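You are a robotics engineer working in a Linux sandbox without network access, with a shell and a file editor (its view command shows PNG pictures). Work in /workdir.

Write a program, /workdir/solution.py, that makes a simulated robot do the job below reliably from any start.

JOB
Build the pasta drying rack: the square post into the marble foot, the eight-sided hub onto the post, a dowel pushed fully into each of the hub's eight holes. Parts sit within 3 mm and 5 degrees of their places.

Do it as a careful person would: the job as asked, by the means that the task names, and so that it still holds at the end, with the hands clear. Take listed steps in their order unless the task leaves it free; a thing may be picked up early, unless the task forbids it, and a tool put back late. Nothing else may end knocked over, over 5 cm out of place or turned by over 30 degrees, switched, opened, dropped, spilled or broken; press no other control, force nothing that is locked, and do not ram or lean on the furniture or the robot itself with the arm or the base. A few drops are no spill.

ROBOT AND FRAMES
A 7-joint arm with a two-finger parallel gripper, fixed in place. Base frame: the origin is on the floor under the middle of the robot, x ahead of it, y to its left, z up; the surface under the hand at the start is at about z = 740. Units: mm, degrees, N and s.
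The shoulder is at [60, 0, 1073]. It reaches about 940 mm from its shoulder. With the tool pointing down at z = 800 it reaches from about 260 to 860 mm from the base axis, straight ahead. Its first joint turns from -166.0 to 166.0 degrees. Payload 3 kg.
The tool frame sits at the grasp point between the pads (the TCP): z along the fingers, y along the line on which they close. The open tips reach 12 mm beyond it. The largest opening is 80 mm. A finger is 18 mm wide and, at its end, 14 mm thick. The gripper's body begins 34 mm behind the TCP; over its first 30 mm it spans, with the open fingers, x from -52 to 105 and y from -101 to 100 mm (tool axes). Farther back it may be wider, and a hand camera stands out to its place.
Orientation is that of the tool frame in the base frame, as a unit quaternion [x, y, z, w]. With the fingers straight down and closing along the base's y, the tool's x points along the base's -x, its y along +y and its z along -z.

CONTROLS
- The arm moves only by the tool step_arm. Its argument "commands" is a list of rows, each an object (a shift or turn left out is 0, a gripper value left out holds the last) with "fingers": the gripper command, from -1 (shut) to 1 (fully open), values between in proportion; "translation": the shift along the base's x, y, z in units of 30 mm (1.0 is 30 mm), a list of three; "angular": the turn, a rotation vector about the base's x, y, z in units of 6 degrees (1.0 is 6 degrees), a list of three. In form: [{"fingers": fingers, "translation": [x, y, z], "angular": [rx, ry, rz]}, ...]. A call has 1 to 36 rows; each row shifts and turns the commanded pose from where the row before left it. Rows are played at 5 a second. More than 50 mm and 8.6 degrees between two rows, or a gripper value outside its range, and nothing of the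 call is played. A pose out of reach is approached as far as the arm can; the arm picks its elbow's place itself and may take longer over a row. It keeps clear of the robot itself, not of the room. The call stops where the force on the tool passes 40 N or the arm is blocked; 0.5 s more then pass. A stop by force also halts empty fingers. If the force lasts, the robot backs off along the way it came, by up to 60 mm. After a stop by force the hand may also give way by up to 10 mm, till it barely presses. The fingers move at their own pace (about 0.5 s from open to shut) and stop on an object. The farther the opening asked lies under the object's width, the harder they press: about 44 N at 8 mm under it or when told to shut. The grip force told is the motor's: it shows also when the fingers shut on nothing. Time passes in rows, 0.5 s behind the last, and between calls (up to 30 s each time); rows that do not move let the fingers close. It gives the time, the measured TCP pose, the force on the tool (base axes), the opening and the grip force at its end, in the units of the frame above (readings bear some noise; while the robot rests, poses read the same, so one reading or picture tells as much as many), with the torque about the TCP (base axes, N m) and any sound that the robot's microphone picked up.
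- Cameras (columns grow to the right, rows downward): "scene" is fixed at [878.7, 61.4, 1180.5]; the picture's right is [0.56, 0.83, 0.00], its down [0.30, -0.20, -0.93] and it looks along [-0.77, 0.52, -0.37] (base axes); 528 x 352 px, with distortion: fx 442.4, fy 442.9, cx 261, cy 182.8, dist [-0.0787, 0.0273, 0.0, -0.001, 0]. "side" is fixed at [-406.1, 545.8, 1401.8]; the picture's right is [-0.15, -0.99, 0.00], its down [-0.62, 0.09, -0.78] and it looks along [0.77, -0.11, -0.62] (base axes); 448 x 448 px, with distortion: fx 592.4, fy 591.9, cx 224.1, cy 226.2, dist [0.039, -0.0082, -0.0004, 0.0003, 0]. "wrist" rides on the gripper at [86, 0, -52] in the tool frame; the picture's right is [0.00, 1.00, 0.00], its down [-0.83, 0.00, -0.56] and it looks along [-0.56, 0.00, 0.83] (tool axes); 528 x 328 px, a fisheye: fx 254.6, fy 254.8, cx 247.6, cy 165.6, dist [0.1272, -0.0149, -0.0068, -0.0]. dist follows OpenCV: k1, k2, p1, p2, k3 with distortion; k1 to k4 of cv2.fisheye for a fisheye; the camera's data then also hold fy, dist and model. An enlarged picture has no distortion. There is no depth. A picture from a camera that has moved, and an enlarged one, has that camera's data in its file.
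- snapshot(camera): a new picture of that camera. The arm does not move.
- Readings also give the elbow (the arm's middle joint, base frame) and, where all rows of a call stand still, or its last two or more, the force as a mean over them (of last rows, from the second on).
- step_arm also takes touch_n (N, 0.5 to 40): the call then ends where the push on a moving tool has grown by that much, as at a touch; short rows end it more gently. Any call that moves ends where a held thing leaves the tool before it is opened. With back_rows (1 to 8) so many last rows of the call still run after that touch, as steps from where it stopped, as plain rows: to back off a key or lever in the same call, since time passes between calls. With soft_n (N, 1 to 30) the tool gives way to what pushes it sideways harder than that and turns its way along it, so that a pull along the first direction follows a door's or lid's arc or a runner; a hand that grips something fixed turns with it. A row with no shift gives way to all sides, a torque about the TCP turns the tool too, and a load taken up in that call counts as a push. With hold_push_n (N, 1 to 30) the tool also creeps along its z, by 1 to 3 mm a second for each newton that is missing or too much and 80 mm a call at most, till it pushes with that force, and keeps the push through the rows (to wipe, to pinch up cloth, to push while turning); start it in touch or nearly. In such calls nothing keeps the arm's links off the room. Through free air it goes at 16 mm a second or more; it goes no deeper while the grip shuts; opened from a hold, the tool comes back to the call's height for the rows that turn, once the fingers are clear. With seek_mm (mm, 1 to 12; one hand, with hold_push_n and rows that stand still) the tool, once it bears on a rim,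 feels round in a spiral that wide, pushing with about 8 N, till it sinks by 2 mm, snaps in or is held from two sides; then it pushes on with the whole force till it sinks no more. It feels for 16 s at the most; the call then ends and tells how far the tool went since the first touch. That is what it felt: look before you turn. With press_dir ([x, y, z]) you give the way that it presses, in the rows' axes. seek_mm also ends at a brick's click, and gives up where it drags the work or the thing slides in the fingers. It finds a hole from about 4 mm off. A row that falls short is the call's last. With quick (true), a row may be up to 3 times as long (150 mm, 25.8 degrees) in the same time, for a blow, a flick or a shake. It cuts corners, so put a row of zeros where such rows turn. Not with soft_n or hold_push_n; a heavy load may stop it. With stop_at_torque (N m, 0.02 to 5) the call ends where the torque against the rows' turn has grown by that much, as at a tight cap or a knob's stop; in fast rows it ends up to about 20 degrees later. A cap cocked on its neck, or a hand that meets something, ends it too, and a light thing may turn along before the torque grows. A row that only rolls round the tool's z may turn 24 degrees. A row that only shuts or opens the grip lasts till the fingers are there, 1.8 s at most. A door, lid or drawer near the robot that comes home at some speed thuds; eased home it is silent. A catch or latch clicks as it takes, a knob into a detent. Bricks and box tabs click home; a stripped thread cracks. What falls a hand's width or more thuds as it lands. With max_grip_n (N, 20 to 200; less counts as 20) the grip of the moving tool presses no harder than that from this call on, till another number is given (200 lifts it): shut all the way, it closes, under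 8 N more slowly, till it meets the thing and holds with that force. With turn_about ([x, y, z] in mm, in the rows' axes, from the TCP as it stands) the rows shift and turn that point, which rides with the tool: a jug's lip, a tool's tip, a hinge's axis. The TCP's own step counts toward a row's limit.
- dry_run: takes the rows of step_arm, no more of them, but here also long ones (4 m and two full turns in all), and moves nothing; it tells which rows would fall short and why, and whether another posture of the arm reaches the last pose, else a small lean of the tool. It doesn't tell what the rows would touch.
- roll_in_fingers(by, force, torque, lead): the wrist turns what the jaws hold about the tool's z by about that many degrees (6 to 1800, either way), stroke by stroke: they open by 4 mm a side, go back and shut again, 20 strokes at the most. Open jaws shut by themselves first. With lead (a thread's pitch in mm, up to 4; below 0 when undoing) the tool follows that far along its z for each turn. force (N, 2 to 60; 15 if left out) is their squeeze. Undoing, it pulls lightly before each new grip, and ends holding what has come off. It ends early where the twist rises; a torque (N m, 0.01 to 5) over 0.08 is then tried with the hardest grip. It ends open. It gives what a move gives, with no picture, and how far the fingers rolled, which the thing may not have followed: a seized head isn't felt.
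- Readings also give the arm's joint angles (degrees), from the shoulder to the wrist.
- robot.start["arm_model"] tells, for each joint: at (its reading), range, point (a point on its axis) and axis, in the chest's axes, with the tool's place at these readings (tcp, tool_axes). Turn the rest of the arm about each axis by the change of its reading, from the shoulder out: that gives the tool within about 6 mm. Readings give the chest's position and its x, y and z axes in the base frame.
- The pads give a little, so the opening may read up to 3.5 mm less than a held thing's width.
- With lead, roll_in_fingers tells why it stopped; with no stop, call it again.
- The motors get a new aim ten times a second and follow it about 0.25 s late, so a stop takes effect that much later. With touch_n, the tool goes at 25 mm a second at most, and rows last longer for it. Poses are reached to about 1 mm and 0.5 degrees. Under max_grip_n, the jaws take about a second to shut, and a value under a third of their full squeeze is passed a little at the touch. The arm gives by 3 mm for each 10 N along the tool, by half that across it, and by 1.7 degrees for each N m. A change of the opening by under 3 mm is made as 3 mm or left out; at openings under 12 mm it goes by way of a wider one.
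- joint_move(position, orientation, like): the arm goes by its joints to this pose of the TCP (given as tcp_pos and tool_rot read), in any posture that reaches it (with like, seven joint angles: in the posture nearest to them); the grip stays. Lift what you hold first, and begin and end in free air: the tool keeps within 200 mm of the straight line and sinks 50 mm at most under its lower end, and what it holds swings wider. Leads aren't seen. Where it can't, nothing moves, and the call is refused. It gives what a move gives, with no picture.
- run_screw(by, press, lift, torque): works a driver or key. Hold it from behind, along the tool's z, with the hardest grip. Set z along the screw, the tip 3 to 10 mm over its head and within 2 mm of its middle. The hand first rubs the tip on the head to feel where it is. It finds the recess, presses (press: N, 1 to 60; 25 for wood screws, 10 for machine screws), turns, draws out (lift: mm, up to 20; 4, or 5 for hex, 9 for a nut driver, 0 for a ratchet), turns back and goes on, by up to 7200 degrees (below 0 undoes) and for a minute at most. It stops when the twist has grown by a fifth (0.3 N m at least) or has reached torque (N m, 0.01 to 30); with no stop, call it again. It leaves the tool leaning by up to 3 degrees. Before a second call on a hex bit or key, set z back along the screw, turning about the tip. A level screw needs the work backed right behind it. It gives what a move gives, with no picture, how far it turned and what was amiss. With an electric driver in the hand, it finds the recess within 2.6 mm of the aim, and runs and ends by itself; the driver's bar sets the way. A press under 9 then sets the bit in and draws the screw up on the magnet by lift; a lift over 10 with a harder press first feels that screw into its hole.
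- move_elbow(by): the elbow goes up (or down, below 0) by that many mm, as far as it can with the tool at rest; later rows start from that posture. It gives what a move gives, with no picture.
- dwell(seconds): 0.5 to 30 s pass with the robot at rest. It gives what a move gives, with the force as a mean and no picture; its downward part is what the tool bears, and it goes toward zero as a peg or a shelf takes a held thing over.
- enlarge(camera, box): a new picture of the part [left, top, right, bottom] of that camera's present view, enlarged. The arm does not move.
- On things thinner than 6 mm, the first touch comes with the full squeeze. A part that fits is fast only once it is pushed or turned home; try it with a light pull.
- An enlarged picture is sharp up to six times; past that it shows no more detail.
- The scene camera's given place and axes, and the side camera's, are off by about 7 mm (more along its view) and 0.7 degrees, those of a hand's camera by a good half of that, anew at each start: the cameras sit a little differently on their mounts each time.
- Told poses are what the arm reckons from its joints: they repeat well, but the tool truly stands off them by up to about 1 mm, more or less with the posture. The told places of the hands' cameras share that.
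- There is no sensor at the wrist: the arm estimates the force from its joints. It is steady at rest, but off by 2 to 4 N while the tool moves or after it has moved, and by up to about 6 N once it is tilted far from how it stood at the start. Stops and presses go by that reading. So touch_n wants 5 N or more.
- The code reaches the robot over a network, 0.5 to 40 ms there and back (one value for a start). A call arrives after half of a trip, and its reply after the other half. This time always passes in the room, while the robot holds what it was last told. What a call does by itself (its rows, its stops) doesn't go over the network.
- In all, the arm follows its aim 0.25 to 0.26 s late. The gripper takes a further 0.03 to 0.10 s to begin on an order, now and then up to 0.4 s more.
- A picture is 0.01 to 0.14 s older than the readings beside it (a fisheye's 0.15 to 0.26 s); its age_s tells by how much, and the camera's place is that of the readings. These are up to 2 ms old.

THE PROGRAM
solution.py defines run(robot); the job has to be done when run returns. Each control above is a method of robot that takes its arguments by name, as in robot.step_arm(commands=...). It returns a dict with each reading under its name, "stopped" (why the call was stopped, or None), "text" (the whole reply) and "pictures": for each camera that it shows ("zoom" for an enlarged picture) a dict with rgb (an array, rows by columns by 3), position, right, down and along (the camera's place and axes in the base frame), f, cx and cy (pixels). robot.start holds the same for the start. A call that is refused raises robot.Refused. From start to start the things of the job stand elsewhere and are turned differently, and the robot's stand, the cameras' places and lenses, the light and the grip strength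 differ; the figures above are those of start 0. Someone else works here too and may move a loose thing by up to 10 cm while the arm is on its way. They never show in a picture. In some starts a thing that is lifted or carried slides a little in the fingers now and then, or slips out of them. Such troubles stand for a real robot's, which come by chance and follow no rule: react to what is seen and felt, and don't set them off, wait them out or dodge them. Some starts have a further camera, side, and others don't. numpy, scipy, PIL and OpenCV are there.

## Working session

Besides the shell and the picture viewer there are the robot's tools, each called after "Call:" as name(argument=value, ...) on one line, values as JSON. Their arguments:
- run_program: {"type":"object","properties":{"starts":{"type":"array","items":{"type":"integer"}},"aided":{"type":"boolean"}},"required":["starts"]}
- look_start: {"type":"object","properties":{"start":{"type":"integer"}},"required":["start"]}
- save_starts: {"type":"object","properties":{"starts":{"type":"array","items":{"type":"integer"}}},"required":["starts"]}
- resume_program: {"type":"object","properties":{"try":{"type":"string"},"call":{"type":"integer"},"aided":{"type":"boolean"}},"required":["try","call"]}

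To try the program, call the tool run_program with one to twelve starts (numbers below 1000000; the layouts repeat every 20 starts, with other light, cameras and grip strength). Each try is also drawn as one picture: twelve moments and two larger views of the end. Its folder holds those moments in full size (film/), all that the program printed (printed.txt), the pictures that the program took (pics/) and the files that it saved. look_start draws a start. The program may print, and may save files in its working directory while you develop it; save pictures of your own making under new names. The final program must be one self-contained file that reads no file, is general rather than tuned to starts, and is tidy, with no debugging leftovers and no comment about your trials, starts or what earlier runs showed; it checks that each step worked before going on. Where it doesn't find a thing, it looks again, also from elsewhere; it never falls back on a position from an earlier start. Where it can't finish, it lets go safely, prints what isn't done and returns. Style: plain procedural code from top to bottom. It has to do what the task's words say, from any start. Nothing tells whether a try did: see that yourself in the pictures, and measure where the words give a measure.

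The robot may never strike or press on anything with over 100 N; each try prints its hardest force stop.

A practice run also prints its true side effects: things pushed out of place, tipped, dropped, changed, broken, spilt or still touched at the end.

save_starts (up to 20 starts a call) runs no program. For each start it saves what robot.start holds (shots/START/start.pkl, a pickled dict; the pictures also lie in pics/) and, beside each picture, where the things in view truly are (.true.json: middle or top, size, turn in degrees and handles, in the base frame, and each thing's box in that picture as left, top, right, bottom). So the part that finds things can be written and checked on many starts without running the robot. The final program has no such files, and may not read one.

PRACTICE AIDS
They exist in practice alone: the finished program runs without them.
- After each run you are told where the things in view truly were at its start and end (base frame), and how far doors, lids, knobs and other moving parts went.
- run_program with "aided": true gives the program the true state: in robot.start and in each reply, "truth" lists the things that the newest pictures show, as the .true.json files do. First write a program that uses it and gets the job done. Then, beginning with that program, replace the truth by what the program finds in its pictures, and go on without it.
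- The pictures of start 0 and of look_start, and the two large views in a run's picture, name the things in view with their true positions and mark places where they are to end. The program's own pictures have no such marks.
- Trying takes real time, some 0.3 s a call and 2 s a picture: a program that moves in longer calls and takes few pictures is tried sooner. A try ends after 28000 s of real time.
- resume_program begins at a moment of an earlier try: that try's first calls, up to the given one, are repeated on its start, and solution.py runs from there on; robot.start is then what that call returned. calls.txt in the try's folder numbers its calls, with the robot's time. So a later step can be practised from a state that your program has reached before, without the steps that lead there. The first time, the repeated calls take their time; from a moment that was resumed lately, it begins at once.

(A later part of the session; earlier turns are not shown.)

```bash
cd /workdir && cat src/70_dowels.py src/80_run.py dbg.py
```

```text
# ---------------------------------------------------------------- the dowels

# The ways to hold a dowel, as its pitch in the hand and the length from its tip to the pads. The camera sees the
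# tip best in the first; the later ones lean the wrist over the hub and so reach the far holes.
DOWEL_HOLDS = ((-8, 54), (0, 54), (8, 54), (14, 56), (20, 62), (26, 72), (30, 84))
SAG = 2.5


def dowel_in_hand(pitch, length, depth=6.0):
    return bar_in_hand(pitch, DOWEL_LENGTH / 2 - length, depth)


def plan_insertion(arm, scene, hole, held):
    """The pose from which to look at the hub before this hole is filled, its posture, and its merit."""
    near, home = (in_hole(scene.hub, hole, depth) @ inverse(held) for depth in (-10, HOLE_DEPTH + 5))
    best = None, None, -np.inf
    if hand_clearance(home, DOWEL.opening, None, obstacles(scene), scene.table) > 3:
        for side in (58, -58):
            look = pose(place(scene.hub, Z * (HOLE_HEIGHT + 75)) + level(near[:3, 1]) * side, near[:3, :3])
            joints, merit = best_posture(arm, scene, [look, shifted(near, Z * 65), near, home], DOWEL.opening)
            if merit > best[2]:
                best = look, joints, merit
    return best


def open_holes(scene):
    """The empty holes. Those that face the loose dowels come last, since their dowels will be in the hand's way."""
    return sorted((hole for hole in range(8) if hole not in scene.filled),
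                  key=lambda hole: -min([apart(in_hole(scene.hub, hole), T) for T in scene.loose] + [np.inf]))


def plan_dowel_grip(arm, scene, dowel, hold):
    """The best grip that gives this hold on the dowel, or None. The hand keeps near the foot, where it is free."""
    beads, plans = obstacles(scene, dowel), []
    for sign, lean, depth in product((1, -1), (12, 8, 4, 0, -8), (6, 8, 10)):
        plan = bar_grip(arm, dowel, sign, lean, dowel_in_hand(*hold, depth))
        gap = hand_clearance(plan.grip, DOWEL.opening, None, beads, scene.table)
        if gap > 0.5:
            plans.append((3 * min(gap, 3) + 0.3 * lean - depth - 0.1 * apart(plan.grip, scene.foot)
                          - 8 * sum(apart(plan.grip, T) < 3 for T in scene.tried), plan))
    for _, plan in sorted(plans, key=lambda item: -item[0]):
        if can_follow(arm, scene, DOWEL, plan):
            return plan
    return None


def plan_dowel(arm, scene):
    """Chooses the next hole, the dowel for it, the farthest first, and the grip."""
    for hole in open_holes(scene):
        merits = {hold: plan_insertion(arm, scene, hole, dowel_in_hand(*hold))[2] for hold in DOWEL_HOLDS}
        holds = sorted((hold for hold in DOWEL_HOLDS if merits[hold] > -np.inf),
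                       key=lambda hold: 0.2 * hold[0] - min(merits[hold], 16))
        for hold, dowel in product(holds[:3], sorted(scene.loose, key=lambda T: -distance_out(arm, T))):
            plan = plan_dowel_grip(arm, scene, dowel, hold)
            if plan:
                return hole, plan
    raise Trouble("no dowel lies where the hand can grip it")


def pick_dowel(arm, scene):
    """Picks up a dowel. Gives the hole that it is meant for."""
    for _ in range(3):
        hole, plan = plan_dowel(arm, scene)
        dowel = close_in(arm, scene, DOWEL, plan)
        others = [T for T in scene.loose if T is not plan.bar]
        scene.loose = others + [dowel]
        if apart(dowel, plan.bar) < 4:
            break
    scene.tried.append(plan.grip)
    grasp(arm, DOWEL, dowel @ inverse(plan.bar) @ plan.grip, plan.held)
    scene.loose = others
    move(arm, shifted(arm.aim, Z * 40), 8)
    rise(arm, scene, plan.inward)
    return hole


def push_in(arm, scene, hole, limit):
    """Pushes the held dowel along the hole bit by bit, till the rack pushes back. Gives its depth then.

    The rack tips at little more than the limit (N), so the force is read at rest after each bit.
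    """
    out = in_hole(scene.hub, hole)[:3, 2]
    forces = [arm.force @ out]
    while depth_in(scene.hub, hole, arm.tcp @ arm.load.held) < HOLE_DEPTH + 7 and len(forces) < 30:
        move(arm, shifted(arm.aim, -out * 3.0), 1.5)
        forces.append(arm.force @ out)
        free = np.median(forces[:-2] or forces[:1])
        if forces[-1] - free > 1.5 * limit or min(forces[-2:]) - free > limit:
            break
    return depth_in(scene.hub, hole, arm.tcp @ arm.load.held)


def release_dowel(arm, scene, hole):
    move(arm, shifted(arm.aim, in_hole(scene.hub, hole)[:3, 2]), 1)
    scene.filled[hole] = in_hole(np.eye(4), hole)
    set_fingers(arm, DOWEL.opening + 4)
    move(arm, shifted(arm.aim, Z * 65), 12)


def insert_dowel(arm, scene, first_choice):
    """Pushes the held dowel into a hole. If it meets the rim, it aims a little higher or lower."""
    for hole in sorted(open_holes(scene), key=lambda hole: hole != first_choice):
        look, joints, _ = plan_insertion(arm, scene, hole, arm.load.held)
        if look is not None:
            break
    else:
        raise Trouble("no hole can be reached in this grip")

    def hand_at(gap, higher):
        return shifted(in_hole(scene.hub, hole, -gap), Z * higher) @ inverse(arm.load.held)

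    for higher in (1.0, 3.2, -1.2, 5.4, -3.4):
        travel(arm, scene, look, joints)
        scene.hub = measure(arm, HUB, scene.hub, spokes(scene))
        move(arm, hand_at(12, 65), 20)
        move(arm, hand_at(12, higher), 5, touch_n=8)
        look_at_held_bar(arm)
        move(arm, hand_at(9, higher), 3)
        steer(arm, [hand_at(gap, higher) for gap in (6.5, 4, 2)], 1.25)
        if push_in(arm, scene, hole, 3.0) > HOLE_DEPTH - 8:
            return release_dowel(arm, scene, hole)
        move(arm, hand_at(12, higher), 3)
        move(arm, hand_at(12, 65), 15)
    raise Trouble("the dowel doesn't go into its hole")


def push_home(arm, scene, hole):
    """Takes hold of a dowel that isn't fully in its hole, and pushes it again."""
    dowel = scene.hub @ scene.filled[hole]
    set_fingers(arm, DOWEL.opening + 4)
    for hold in DOWEL_HOLDS:
        grip = dowel @ inverse(dowel_in_hand(*hold))
        path = [shifted(grip, Z * 65), grip, shifted(grip, -dowel[:3, 2] * 10)]
        joints, merit = best_posture(arm, scene, path, arm.opening, but=dowel)
        if merit > 0:
            travel(arm, scene, path[0], joints)
            grasp(arm, DOWEL, grip, dowel_in_hand(*hold))
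            push_in(arm, scene, hole, 4.0)
            return release_dowel(arm, scene, hole)


def look_at_holes(arm, scene, holes):
    """Notes, from above the rack, which of these holes have a dowel, and how it sits."""
    for hole in holes:
        mouth = place(in_hole(scene.hub, hole, 0), -Z * DOWEL_LENGTH / 2)
        guess = turned(in_hole(scene.hub, hole), -in_hole(scene.hub, hole)[:3, 1] * SAG, mouth)
        view = screened(view_of(arm, DOWEL, guess, 22), beads_at(HUB, scene.hub))
        scene.filled.pop(hole, None)
        if view is not None:
            swings = [turned(guess, Z * angle, mouth) for angle in np.arange(-4, 4.1, 0.5)]
            T, _ = best_shift(view, spoke_edges, swings, np.zeros((1, 3)), 1.0)
            T, quality = fit_bar([view], SPOKE, T, (0.02, 0.5, 4), (2, 0.02, 0.01), inverse(T)[:3] @ np.r_[mouth, 1])
            if quality > 0.5 and distance_to_segment(mouth, *ends(T, DOWEL_LENGTH)) < 3:
                scene.filled[hole] = inverse(scene.hub) @ T


def inspect_rack(arm, scene, holes):
    """Looks down on the rack, to see where it stands now and how these holes are filled."""
    for _ in lookouts(arm, scene, scene.hub[:3, 3], scene.hub[2, 3]):
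        scene.hub = measure(arm, HUB, scene.hub, spokes(scene))
        return look_at_holes(arm, scene, holes)
    raise Trouble("the rack can't be seen from above")


def short_holes(scene):
    """The holes whose dowels aren't fully in."""
    return [hole for hole, T in scene.filled.items() if depth_in(np.eye(4), hole, T) < HOLE_DEPTH - 1.6]


# ---------------------------------------------------------------- the job

def first_guess(robot):
    """Where the work is likely to be: where the room's camera looks."""
    camera = robot.start["pictures"]["scene"]
    eye, along = np.array(camera["position"]), np.array(camera["along"])
    return eye + along * np.clip((TABLE + 120 - eye[2]) / min(along[2], -0.1), 300, 1500)


def survey(arm, scene):
    """Finds where the parts are and how far the rack is built."""
    spot = first_guess(arm.robot) if scene.foot is None else scene.foot[:3, 3]
    holds = arm.load.part if arm.load else None
    if scene.hub_on:
        found = search(arm, scene, HUB, spot, scene.table + HUB_ON_POST, 1, [scene.hub])
        scene.hub_on, scene.filled = bool(found), {}
        if found:
            scene.hub = found[0]
            scene.foot = upright(np.r_[scene.hub[:2, 3], scene.table], azimuth(scene.hub[:3, 0]))
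            look_at_holes(arm, scene, range(8))
    if scene.post_stands and not scene.hub_on:
        found = search(arm, scene, STAND, spot, scene.table, 1, [scene.foot])
        scene.post_stands, scene.foot = bool(found), (found + [scene.foot])[0]
    if scene.post_stands:
        scene.post = in_socket(scene.foot)
    else:
        scene.foot = find(arm, scene, FOOT, spot, scene.foot)
        if not arm.calibrated:
            calibrate(arm, scene)
    spot = scene.foot[:3, 3] + toward_robot(arm, scene.foot) * 60
    if not scene.post_stands and holds is not POST:
        scene.post = find(arm, scene, POST, spot, scene.post)
    if not scene.hub_on and holds is not HUB:
        scene.hub = find(arm, scene, HUB, spot, scene.hub)
    if len(scene.filled) < 8 and not holds:
        scene.loose = search(arm, scene, DOWEL, spot, scene.table, 8 - len(scene.filled), scene.loose)


def build(arm, scene):
    """Goes on with the job from where it stands."""
    if not scene.post_stands:
        if not arm.load:
            pick_post(arm, scene)
        stand_post(arm, scene)
    if not scene.hub_on:
        if not arm.load:
            pick_hub(arm, scene)
        mount_hub(arm, scene)
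    while len(scene.filled) < 8:
        if not arm.load and not scene.loose:
            raise Trouble("a dowel is missing")
        insert_dowel(arm, scene, None if arm.load else pick_dowel(arm, scene))
    for pushes_left in (2, 1, 0):
        inspect_rack(arm, scene, range(8))
        if len(scene.filled) < 8:
            raise Trouble("a dowel is out of its hole")
        if not short_holes(scene) or not pushes_left:
            return
        for hole in short_holes(scene):
            push_home(arm, scene, hole)


def let_go(arm, scene):
    """Lays down what the hand holds and takes the hand clear."""
    try:
        if arm.load:
            put_back(arm, scene)
        rise(arm, scene)
    except Trouble as trouble:
        print(f"Couldn't get clear: {trouble}.")


def run(robot):
    arm = connect(robot)
    scene = SimpleNamespace(table=TABLE, foot=None, post=None, hub=None, loose=[], filled={}, tried=[],
                            post_stands=False, hub_on=False)
    for _ in range(12):
        try:
            survey(arm, scene)
            build(arm, scene)
            break
        except Trouble as trouble:
            print(f"Trouble: {trouble}.")
        if arm.load:
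            arm.load.failures += 1
            if arm.load.failures > 2:
                let_go(arm, scene)
    let_go(arm, scene)

    undone = [text for text, left in (
        ("the post isn't in the foot", not scene.post_stands), ("the hub isn't on the post", not scene.hub_on),
        (f"{8 - len(scene.filled)} holes have no dowel", len(scene.filled) < 8),
        (f"{len(short_holes(scene))} dowels may not be fully in", short_holes(scene))) if left]
    print("Not done: " + "; ".join(undone) + "." if undone else "The rack is built.")

# ======== DEBUG HARNESS (not part of the final program)
import pickle, os, time, traceback, functools
np.set_printoptions(precision=2,suppress=True,linewidth=200)
D=SimpleNamespace(n=0,pic=0,t=0,last=None,truth=[],arm=None,scene=None,log=None,draw=True,text='',witness=True)
def log(*a):
    if D.log is None: D.log=open('log.txt','w')
    print('[%d %.0fs]'%(D.n,D.t),*a,file=D.log,flush=True)
def draw(view,items,name):
    im=view.rgb.astype(np.uint8)[...,::-1].copy()
    for model,T in items:
        for u in expected_edges(view,model,T)[1]: cv2.circle(im,tuple(np.round(u*8).astype(int)),8,(0,255,0),-1,cv2.LINE_AA,3)
    D.pic+=1;cv2.imwrite('d%03d_%s.jpg'%(D.pic,name),im);return 'd%03d'%D.pic
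def show(T): return 'None' if T is None else '%s z%s x%.1f'%(T[:3,3].round(1),T[:3,2].round(3).tolist(),azimuth(T[:3,0]))
class Proxy:
    def __init__(s,r): s.r=r;s.start=r.start;s.start0=r.start;s.Refused=r.Refused
    def __getattr__(s,name):
        def call(**k):
            D.n+=1;rep=getattr(s.r,name)(**k);D.t=rep.get('t',D.t);D.text=rep.get('text','')
            if rep.get('truth'): D.truth=rep['truth']
            if rep.get('stopped'): log('   STOPPED',name,{a:b for a,b in k.items() if a!='commands'},rep['stopped'],'F',rep.get('wrist_force'),'tcp',rep.get('tcp_pos'))
            for l in D.text.split('\n'):
                if 'sound' in l.lower() or 'heard' in l.lower(): log('   ',l)
            if name=='joint_move': log('   jump',np.round(k['position']),'like',np.round(k['like']),'got',np.round(rep['joint angles']))
            return rep
        return call
def true_near(p):
    if not D.truth: return ''
    t=min(D.truth,key=lambda t:np.linalg.norm(np.array(t['centre'])-p));return 'TRUE %s %s yaw %s tilt %s'%(t['name'][-5:],t['centre'],t['yaw'],t['tilt'])
def save_state(name):
    a={k:v for k,v in vars(D.arm).items() if k!='robot'}
    if a['load']: a['load']=SimpleNamespace(**{**vars(a['load']),'part':a['load'].part.name})
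    pickle.dump((a,D.scene),open('state_%04d_%s.pkl'%(D.n,name),'wb'))
def wrap_fn(name,after=None,before=None):
    f=globals()[name]
    @functools.wraps(f)
    def g(*a,**k):
        if before: before(*a,**k)
        r=f(*a,**k)
        if after: after(r,*a,**k)
        return r
    globals()[name]=g
def drawn(tag):
    views,model,T,q=D.last
    return 'q %.2f '%q+(' '.join(draw(v,[(model,T)],tag) for v in views) if D.draw else '')
def install():
    def a_fit(r,views,model,*a,**k): D.last=(views,model,r[0],r[1])
    wrap_fn('fit',a_fit)
    wrap_fn('locate',lambda r,view,part,guess,slack:view is not None and log('  locate',part.name,show(r),'' if r is None else 'moved %s'%(r-guess)[:3,3].round(1),drawn(part.name[:4]),true_near(D.last[2][:3,3])))
    wrap_fn('close_in',lambda r,arm,scene,part,plan:log('  close_in',show(r),'moved',(r-plan.bar)[:3,3].round(1),drawn('close'),true_near(r[:3,3])),
            lambda arm,scene,part,plan:log('  plan grip',show(plan.grip),'held',show(plan.held),'q',plan.joints.round(),'merit %.0f'%plan.merit))
    def b_load(arm,T,q):
        h=inverse(arm.tcp)@T;o=arm.load.held;L={'post':120,'dowel':-80,'hub':0}[arm.load.part.name]
        log('  in hand',arm.load.part.name,'tip',place(h,Z*L).round(2),'change',(place(h,Z*L)-place(o,Z*L)).round(2),'turn',difference(o,h)[1].round(2),'op',arm.opening,drawn('held'))
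    wrap_fn('update_load',None,b_load)
    wrap_fn('grasp',lambda r,arm,part,grip,held:log('  grasped',part.name,'miss',*difference(grip,arm.tcp),'op',arm.opening,'F',arm.force,'q',arm.joints.round()))
    wrap_fn('solve_mount',lambda r,*a:log('  mount',r[0][:3,3],rotvec(r[0][:3,:3]),'foot',show(r[1]),'misfit %.2f'%r[2],true_near(r[1][:3,3])))
    wrap_fn('seat',lambda r,arm,*a:log('  seat left %.1f'%r,'F',arm.force))
    wrap_fn('press_down',lambda r,arm,*a,**k:log('  pressed',a,k,arm.tcp[:3,3],arm.force))
    wrap_fn('look_at_post_top',lambda r,arm,scene,*a:log('  post top',ends(scene.post,240)[0],show(scene.post),drawn('top'),true_near(scene.post[:3,3])))
    wrap_fn('pick_hub',lambda r,arm,scene:log('  collar',[round(agreement(D.last[0],collar_edges,arm.tcp@arm.load.held@upright((0,0,0),y),.5,10),2) for y in(0,45)],draw(D.last[0][0],[(collar_edges,arm.tcp@arm.load.held)],'collar')))
    def a_move(r,arm,T,*a,**k):
        if getattr(D,'push',None) is not None:
            out,hub,hole=D.push;D.trace.append('%.0f:%.1f'%(depth_in(hub,hole,arm.tcp@arm.load.held),arm.force@out-D.f0))
    wrap_fn('move',a_move)
    def witness(arm,scene,hole):
        try:
            lens=make_view(arm.robot.start0['pictures']['scene']);dowel=arm.tcp@arm.load.held
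            c=project(lens,place(dowel,-Z*80));box=[int(x) for x in(c[0]-44,c[1]-36,c[0]+44,c[1]+36)]
            v=make_view(arm.robot.enlarge(camera='scene',box=box)['pictures']['zoom'])
            v.tcp=arm.tcp;v.boxes=np.concatenate([HAND,finger_boxes(arm.opening)])+[[-3],[3]]
            T,_=best_shift(v,hub_edges,[scene.hub],level_grid(24,1.0)@v.camera[:3,:3].T,1.0)
            v.tcp=shifted(arm.tcp,(T-scene.hub)[:3,3])
            T,q=fit([v],hub_edges,T,3,0.3,pivot=Z*40);d=place(T,Z*40)-place(scene.hub,Z*40)
            v.tcp=shifted(arm.tcp,d);v.beads=beads_at(HUB,T)+[0,0,0,4];g=shifted(dowel,d)
            W,q2=fit([v],dowel_edges,g,(3,.02,3),(.02,2,.01),(4,3,2,1.2,.8),pivot=-Z*80)
            log('  WITNESS tip really higher by %.1f pitch %.1f axial %.1f (q %.2f %.2f)'%((place(W,-Z*80)-place(g,-Z*80))[2],np.degrees(W[2,2]-g[2,2]),(inverse(g)@W)[2,3],q,q2),draw(v,[(hub_edges,T),(dowel_edges,W)],'wit'),'est centre',dowel[:3,3].round(1),true_near(dowel[:3,3]))
        except Exception as e: log('  witness failed',repr(e))
    def b_push(arm,scene,hole,limit):
        if D.witness: witness(arm,scene,hole)
        H=in_hole(scene.hub,hole,0);D.push=(H[:3,2],scene.hub,hole);D.trace=[];D.f0=arm.force@H[:3,2];D.tip=place(inverse(H)@arm.tcp@arm.load.held,-Z*80)+Z*80
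    def a_push(r,arm,scene,hole,limit):
        D.push=None;log('  PUSH hole',hole,'dir %.0f'%wrap(azimuth(in_hole(scene.hub,hole)[:3,2])-azimuth(-toward_robot(arm,scene.hub))),'from',D.tip.round(1),'f0 %.1f'%D.f0,' '.join(D.trace),'-> %.1f'%r,'q',arm.joints.round())
    wrap_fn('push_in',a_push,b_push)
    def a_bar(r,views,part,T,ssd,*a,**k):
        if np.ndim(ssd) and ssd[0]==0.02: log('   spoke',show(r[0]),'%.2f'%r[1],drawn('spoke'),true_near(r[0][:3,3]))
    wrap_fn('fit_bar',a_bar)
    wrap_fn('look_at_holes',lambda r,arm,scene,holes:log('  holes',{h:float(round(depth_in(np.eye(4),h,T),1)) for h,T in scene.filled.items()}))
    for name in('survey','pick_post','stand_post','pick_hub','mount_hub','pick_dowel','insert_dowel','inspect_rack','push_home','let_go'):
        def b(arm,scene,*a,name=name):
            D.arm,D.scene=arm,scene;log('==',name,*a,'cpu %.0f'%time.process_time());save_state(name)
        wrap_fn(name,None,b)
    def init(self,*a): Exception.__init__(self,*a);log('!! TROUBLE',*a,[f.name for f in traceback.extract_stack()[-9:-1] if f.name!='g'])
    Trouble.__init__=init
def restore(robot,path):
    a,scene=pickle.load(open(path,'rb'));arm=SimpleNamespace(robot=robot,**a)
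    if arm.load: arm.load.part={p.name:p for p in(POST,HUB,DOWEL)}[arm.load.part]
    return arm,scene
real_run=run
def run(robot):
    install();robot=Proxy(robot)
    path=open('/workdir/resume.txt').read().strip() if os.path.exists('/workdir/resume.txt') else ''
    if path:
        arm,scene=restore(robot,'/workdir/runs/'+path);D.n=int(path.split('state_')[1][:4])
        if 'EXPERIMENT' in globals(): return EXPERIMENT(arm,scene)
        g=globals();skip=['survey' not in path];real_survey=g['survey'];real_ns=SimpleNamespace
        g['connect']=lambda robot:arm
        def first_survey(a,s):
            if D.__dict__.setdefault('fresh',True): D.fresh=False;vars(s).update(vars(scene))
            if skip[0]: skip[0]=False
            else: real_survey(a,s)
        g['survey']=first_survey
    real_run(robot)
```

```bash
cd /workdir && cat lib.py off.py mk.sh lg.sh ed.py t4.py; ls; ls runs | tail -20; ls runs/018_start3 | head -30
```

```text
import glob
exec(''.join(open(f).read() for f in sorted(glob.glob('/workdir/src/[1-8]*.py')))+open('/workdir/dbg.py').read())
from lib import *
import json,glob
_c={}
def pics(run):
    if run not in _c: _c[run]={f:cv2.resize(cv2.imread(f),(24,24),interpolation=cv2.INTER_AREA).astype(float) for f in sorted(glob.glob(f'runs/{run}/pics/*.png'))}
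    return _c[run]
def getview(run,n,arm,load=False):
    d=cv2.resize(cv2.imread(glob.glob(f'runs/{run}/d{n:03d}_*.jpg')[0]),(24,24),interpolation=cv2.INTER_AREA).astype(float)
    f=min(pics(run),key=lambda f:abs(pics(run)[f]-d).mean())
    p=json.load(open(f[:-4]+'.json'));p['rgb']=cv2.imread(f)[...,::-1]
    return hand_view(arm,p)
#!/bin/bash
cat src/[1-8]*.py dbg.py "$@" > solution.py; python3 -m py_compile solution.py
#!/bin/bash
# lg.sh run from to
grep -v "locate dowel\|WITNESS" runs/$1/log.txt | awk -v a=${2:-0} -v b=${3:-99999} '{n=substr($1,2)+0; if(n>=a&&n<=b)print}' | sed 's/stopped in row \([0-9]*\): the force on the tool changed by as much as was asked; the commanded pose now lies on the row.s line, as far along as the tool got/row \1 touch/; s/np.float64//g; s/; the commanded pose is now the measured one//; s/.<module>., .run., .run., //' | cut -c1-${W:-210}
def sub(path,a,b):
    path='/workdir/'+path;s=open(path).read(); assert s.count(a)==1,(path,a,s.count(a)); open(path,'w').write(s.replace(a,b))
from lib import *
from rect import truth
import time,sys
U=np.array([1,1,0])/2**.5;V=np.array([-1,1,0])/2**.5
pans={4:(590,-230),8:(490,-285),9:(638,-235),10:(540,-235),14:(590,-185),18:(635,-188),19:(637,-280)}
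def world(i):
    st=pickle.load(open(f'shots/{i}/start.pkl','rb'));arm=connect(SimpleNamespace(start=st));t=truth(i)
    if 'whey pan' in t: o=np.array(t['whey pan'][0]['centre']);pu,pv=o@U,o@V
    else: pu,pv=pans[i]
    f,p,h=(t[n][0] for n in('marble foot','square post','eight-sided hub'))
    scene=SimpleNamespace(table=740.,foot=upright(f['centre'][:2]+[740],f['yaw']),hub=upright(h['centre'][:2]+[740],h['yaw']),post=pose(p['centre'],axes(heading(p['yaw']),Z)),loose=[pose(d['centre'],axes(heading(d['yaw']+90),Z)) for d in t['dowel']],filled=[])
    card=[[u,139+.571*(z-740),z] for u in range(263,480,12) for z in range(740,1002,9)]+[[345,v,z] for z in range(740,940,10) for v in np.arange(139+.571*(z-740),315-.3*(z-740),10)]+[[172,-15,z] for z in range(740,966,8)]
    card=np.array([np.r_[(pu+u)*U+(pv+v)*V+Z*z,1] for u,v,z in card])
    return arm,scene,card,pu,pv
def cardgap(arm,scene,card,path,joints,op,load=None):
    g=1e9
    for T in path:
        joints=solve(arm,T,joints)
        if joints is None: return -999
        g=min(g,hand_clearance(T,op,load,card,0),arm_clearance(arm,joints,card,0))
    return round(g)
if __name__=='__main__':
  for i in range(20):
    arm,scene,card,pu,pv=world(i);t0=time.time()
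    try: grip,joints,held,inward=plan_post_grip(arm,scene)
    except Trouble as e: print(i,e);continue
    H=backed(grip,80)
    corners,_,gap=way_up(arm,scene,H,joints,36,None,inward)
    g1=cardgap(arm,scene,card,straight(grip,H,20)+straight(H,corners[0],20)+straight(*corners,20),joints,36)
    post=scene.post;scene.post=None;load=SimpleNamespace(part=POST,held=held)
    L=shifted(grip,Z*70);c2,_,gap2=way_up(arm,scene,L,joints,24,load,inward)
    g2=cardgap(arm,scene,card,straight(grip,L,20)+straight(L,c2[0],20)+straight(*c2,20),joints,24,load)
    k,q=plan_standing(arm,scene,held);low=in_socket(scene.foot,k,49)@inverse(held)
    print(i,'lean %.0f tilt %.0f len %.0f depth %.1f'%(np.degrees(np.arcsin(abs(grip[2,1])))/1,np.degrees(np.arcsin(held[2,2])),120-inverse(held)[2,3],place(held,Z*inverse(held)[2,3])[2]),'tail v%+d'%np.sign(grip[:3,0]@V),'v %.0f'%(grip[:3,3]@V-pv),'stretch %.0f'%stretch_left(arm,grip),'gaps %.0f %.0f card'%(gap,gap2),g1,g2,'stand',q.round(),'dir %.0f'%wrap(azimuth(low[:3,2])-azimuth(-toward_robot(arm,low))),cardgap(arm,scene,card,[shifted(low,Z*z) for z in range(0,300,30)],q,24),'%.1fs'%(time.time()-t0))
__pycache__
base.py
dbg.py
ed.py
exp1.py
exp2.py
exp3.py
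exp4.py
exp5.py
exp6.py
expj.py
feas.py
geo1.py
hand.py
lg.sh
lib.py
mk.sh
mont.py
off.py
old
pics
rect.py
runs
shots
solution.py
src
start0
t1.py
t10.py
t2.py
t3.py
t4.py
t5.py
t6.py
t7.py
t8.py
t9.py
tab.py
tdet.py
tmp
002_start1
003_start0
004_start0
005_start0
006_start0
007_start0
008_start0
009_start0
010_start0
011_start0
012_start0
013_start9
014_start0
015_start0
016_start0
017_start0
018_start1
018_start2
018_start3
018_start4
calls.txt
d001_foot.jpg
d002_foot.jpg
d003_foot.jpg
d004_foot.jpg
d005_foot.jpg
d006_foot.jpg
d007_foot.jpg
d008_foot.jpg
d009_foot.jpg
d010_post.jpg
d011_hub.jpg
d012_dowe.jpg
d013_dowe.jpg
d014_dowe.jpg
d015_dowe.jpg
d016_dowe.jpg
d017_dowe.jpg
d018_dowe.jpg
d019_dowe.jpg
d020_dowe.jpg
d021_dowe.jpg
d022_dowe.jpg
d023_dowe.jpg
d024_dowe.jpg
d025_close.jpg
d026_close.jpg
d027_foot.jpg
d028_post.jpg
d029_post.jpg
```

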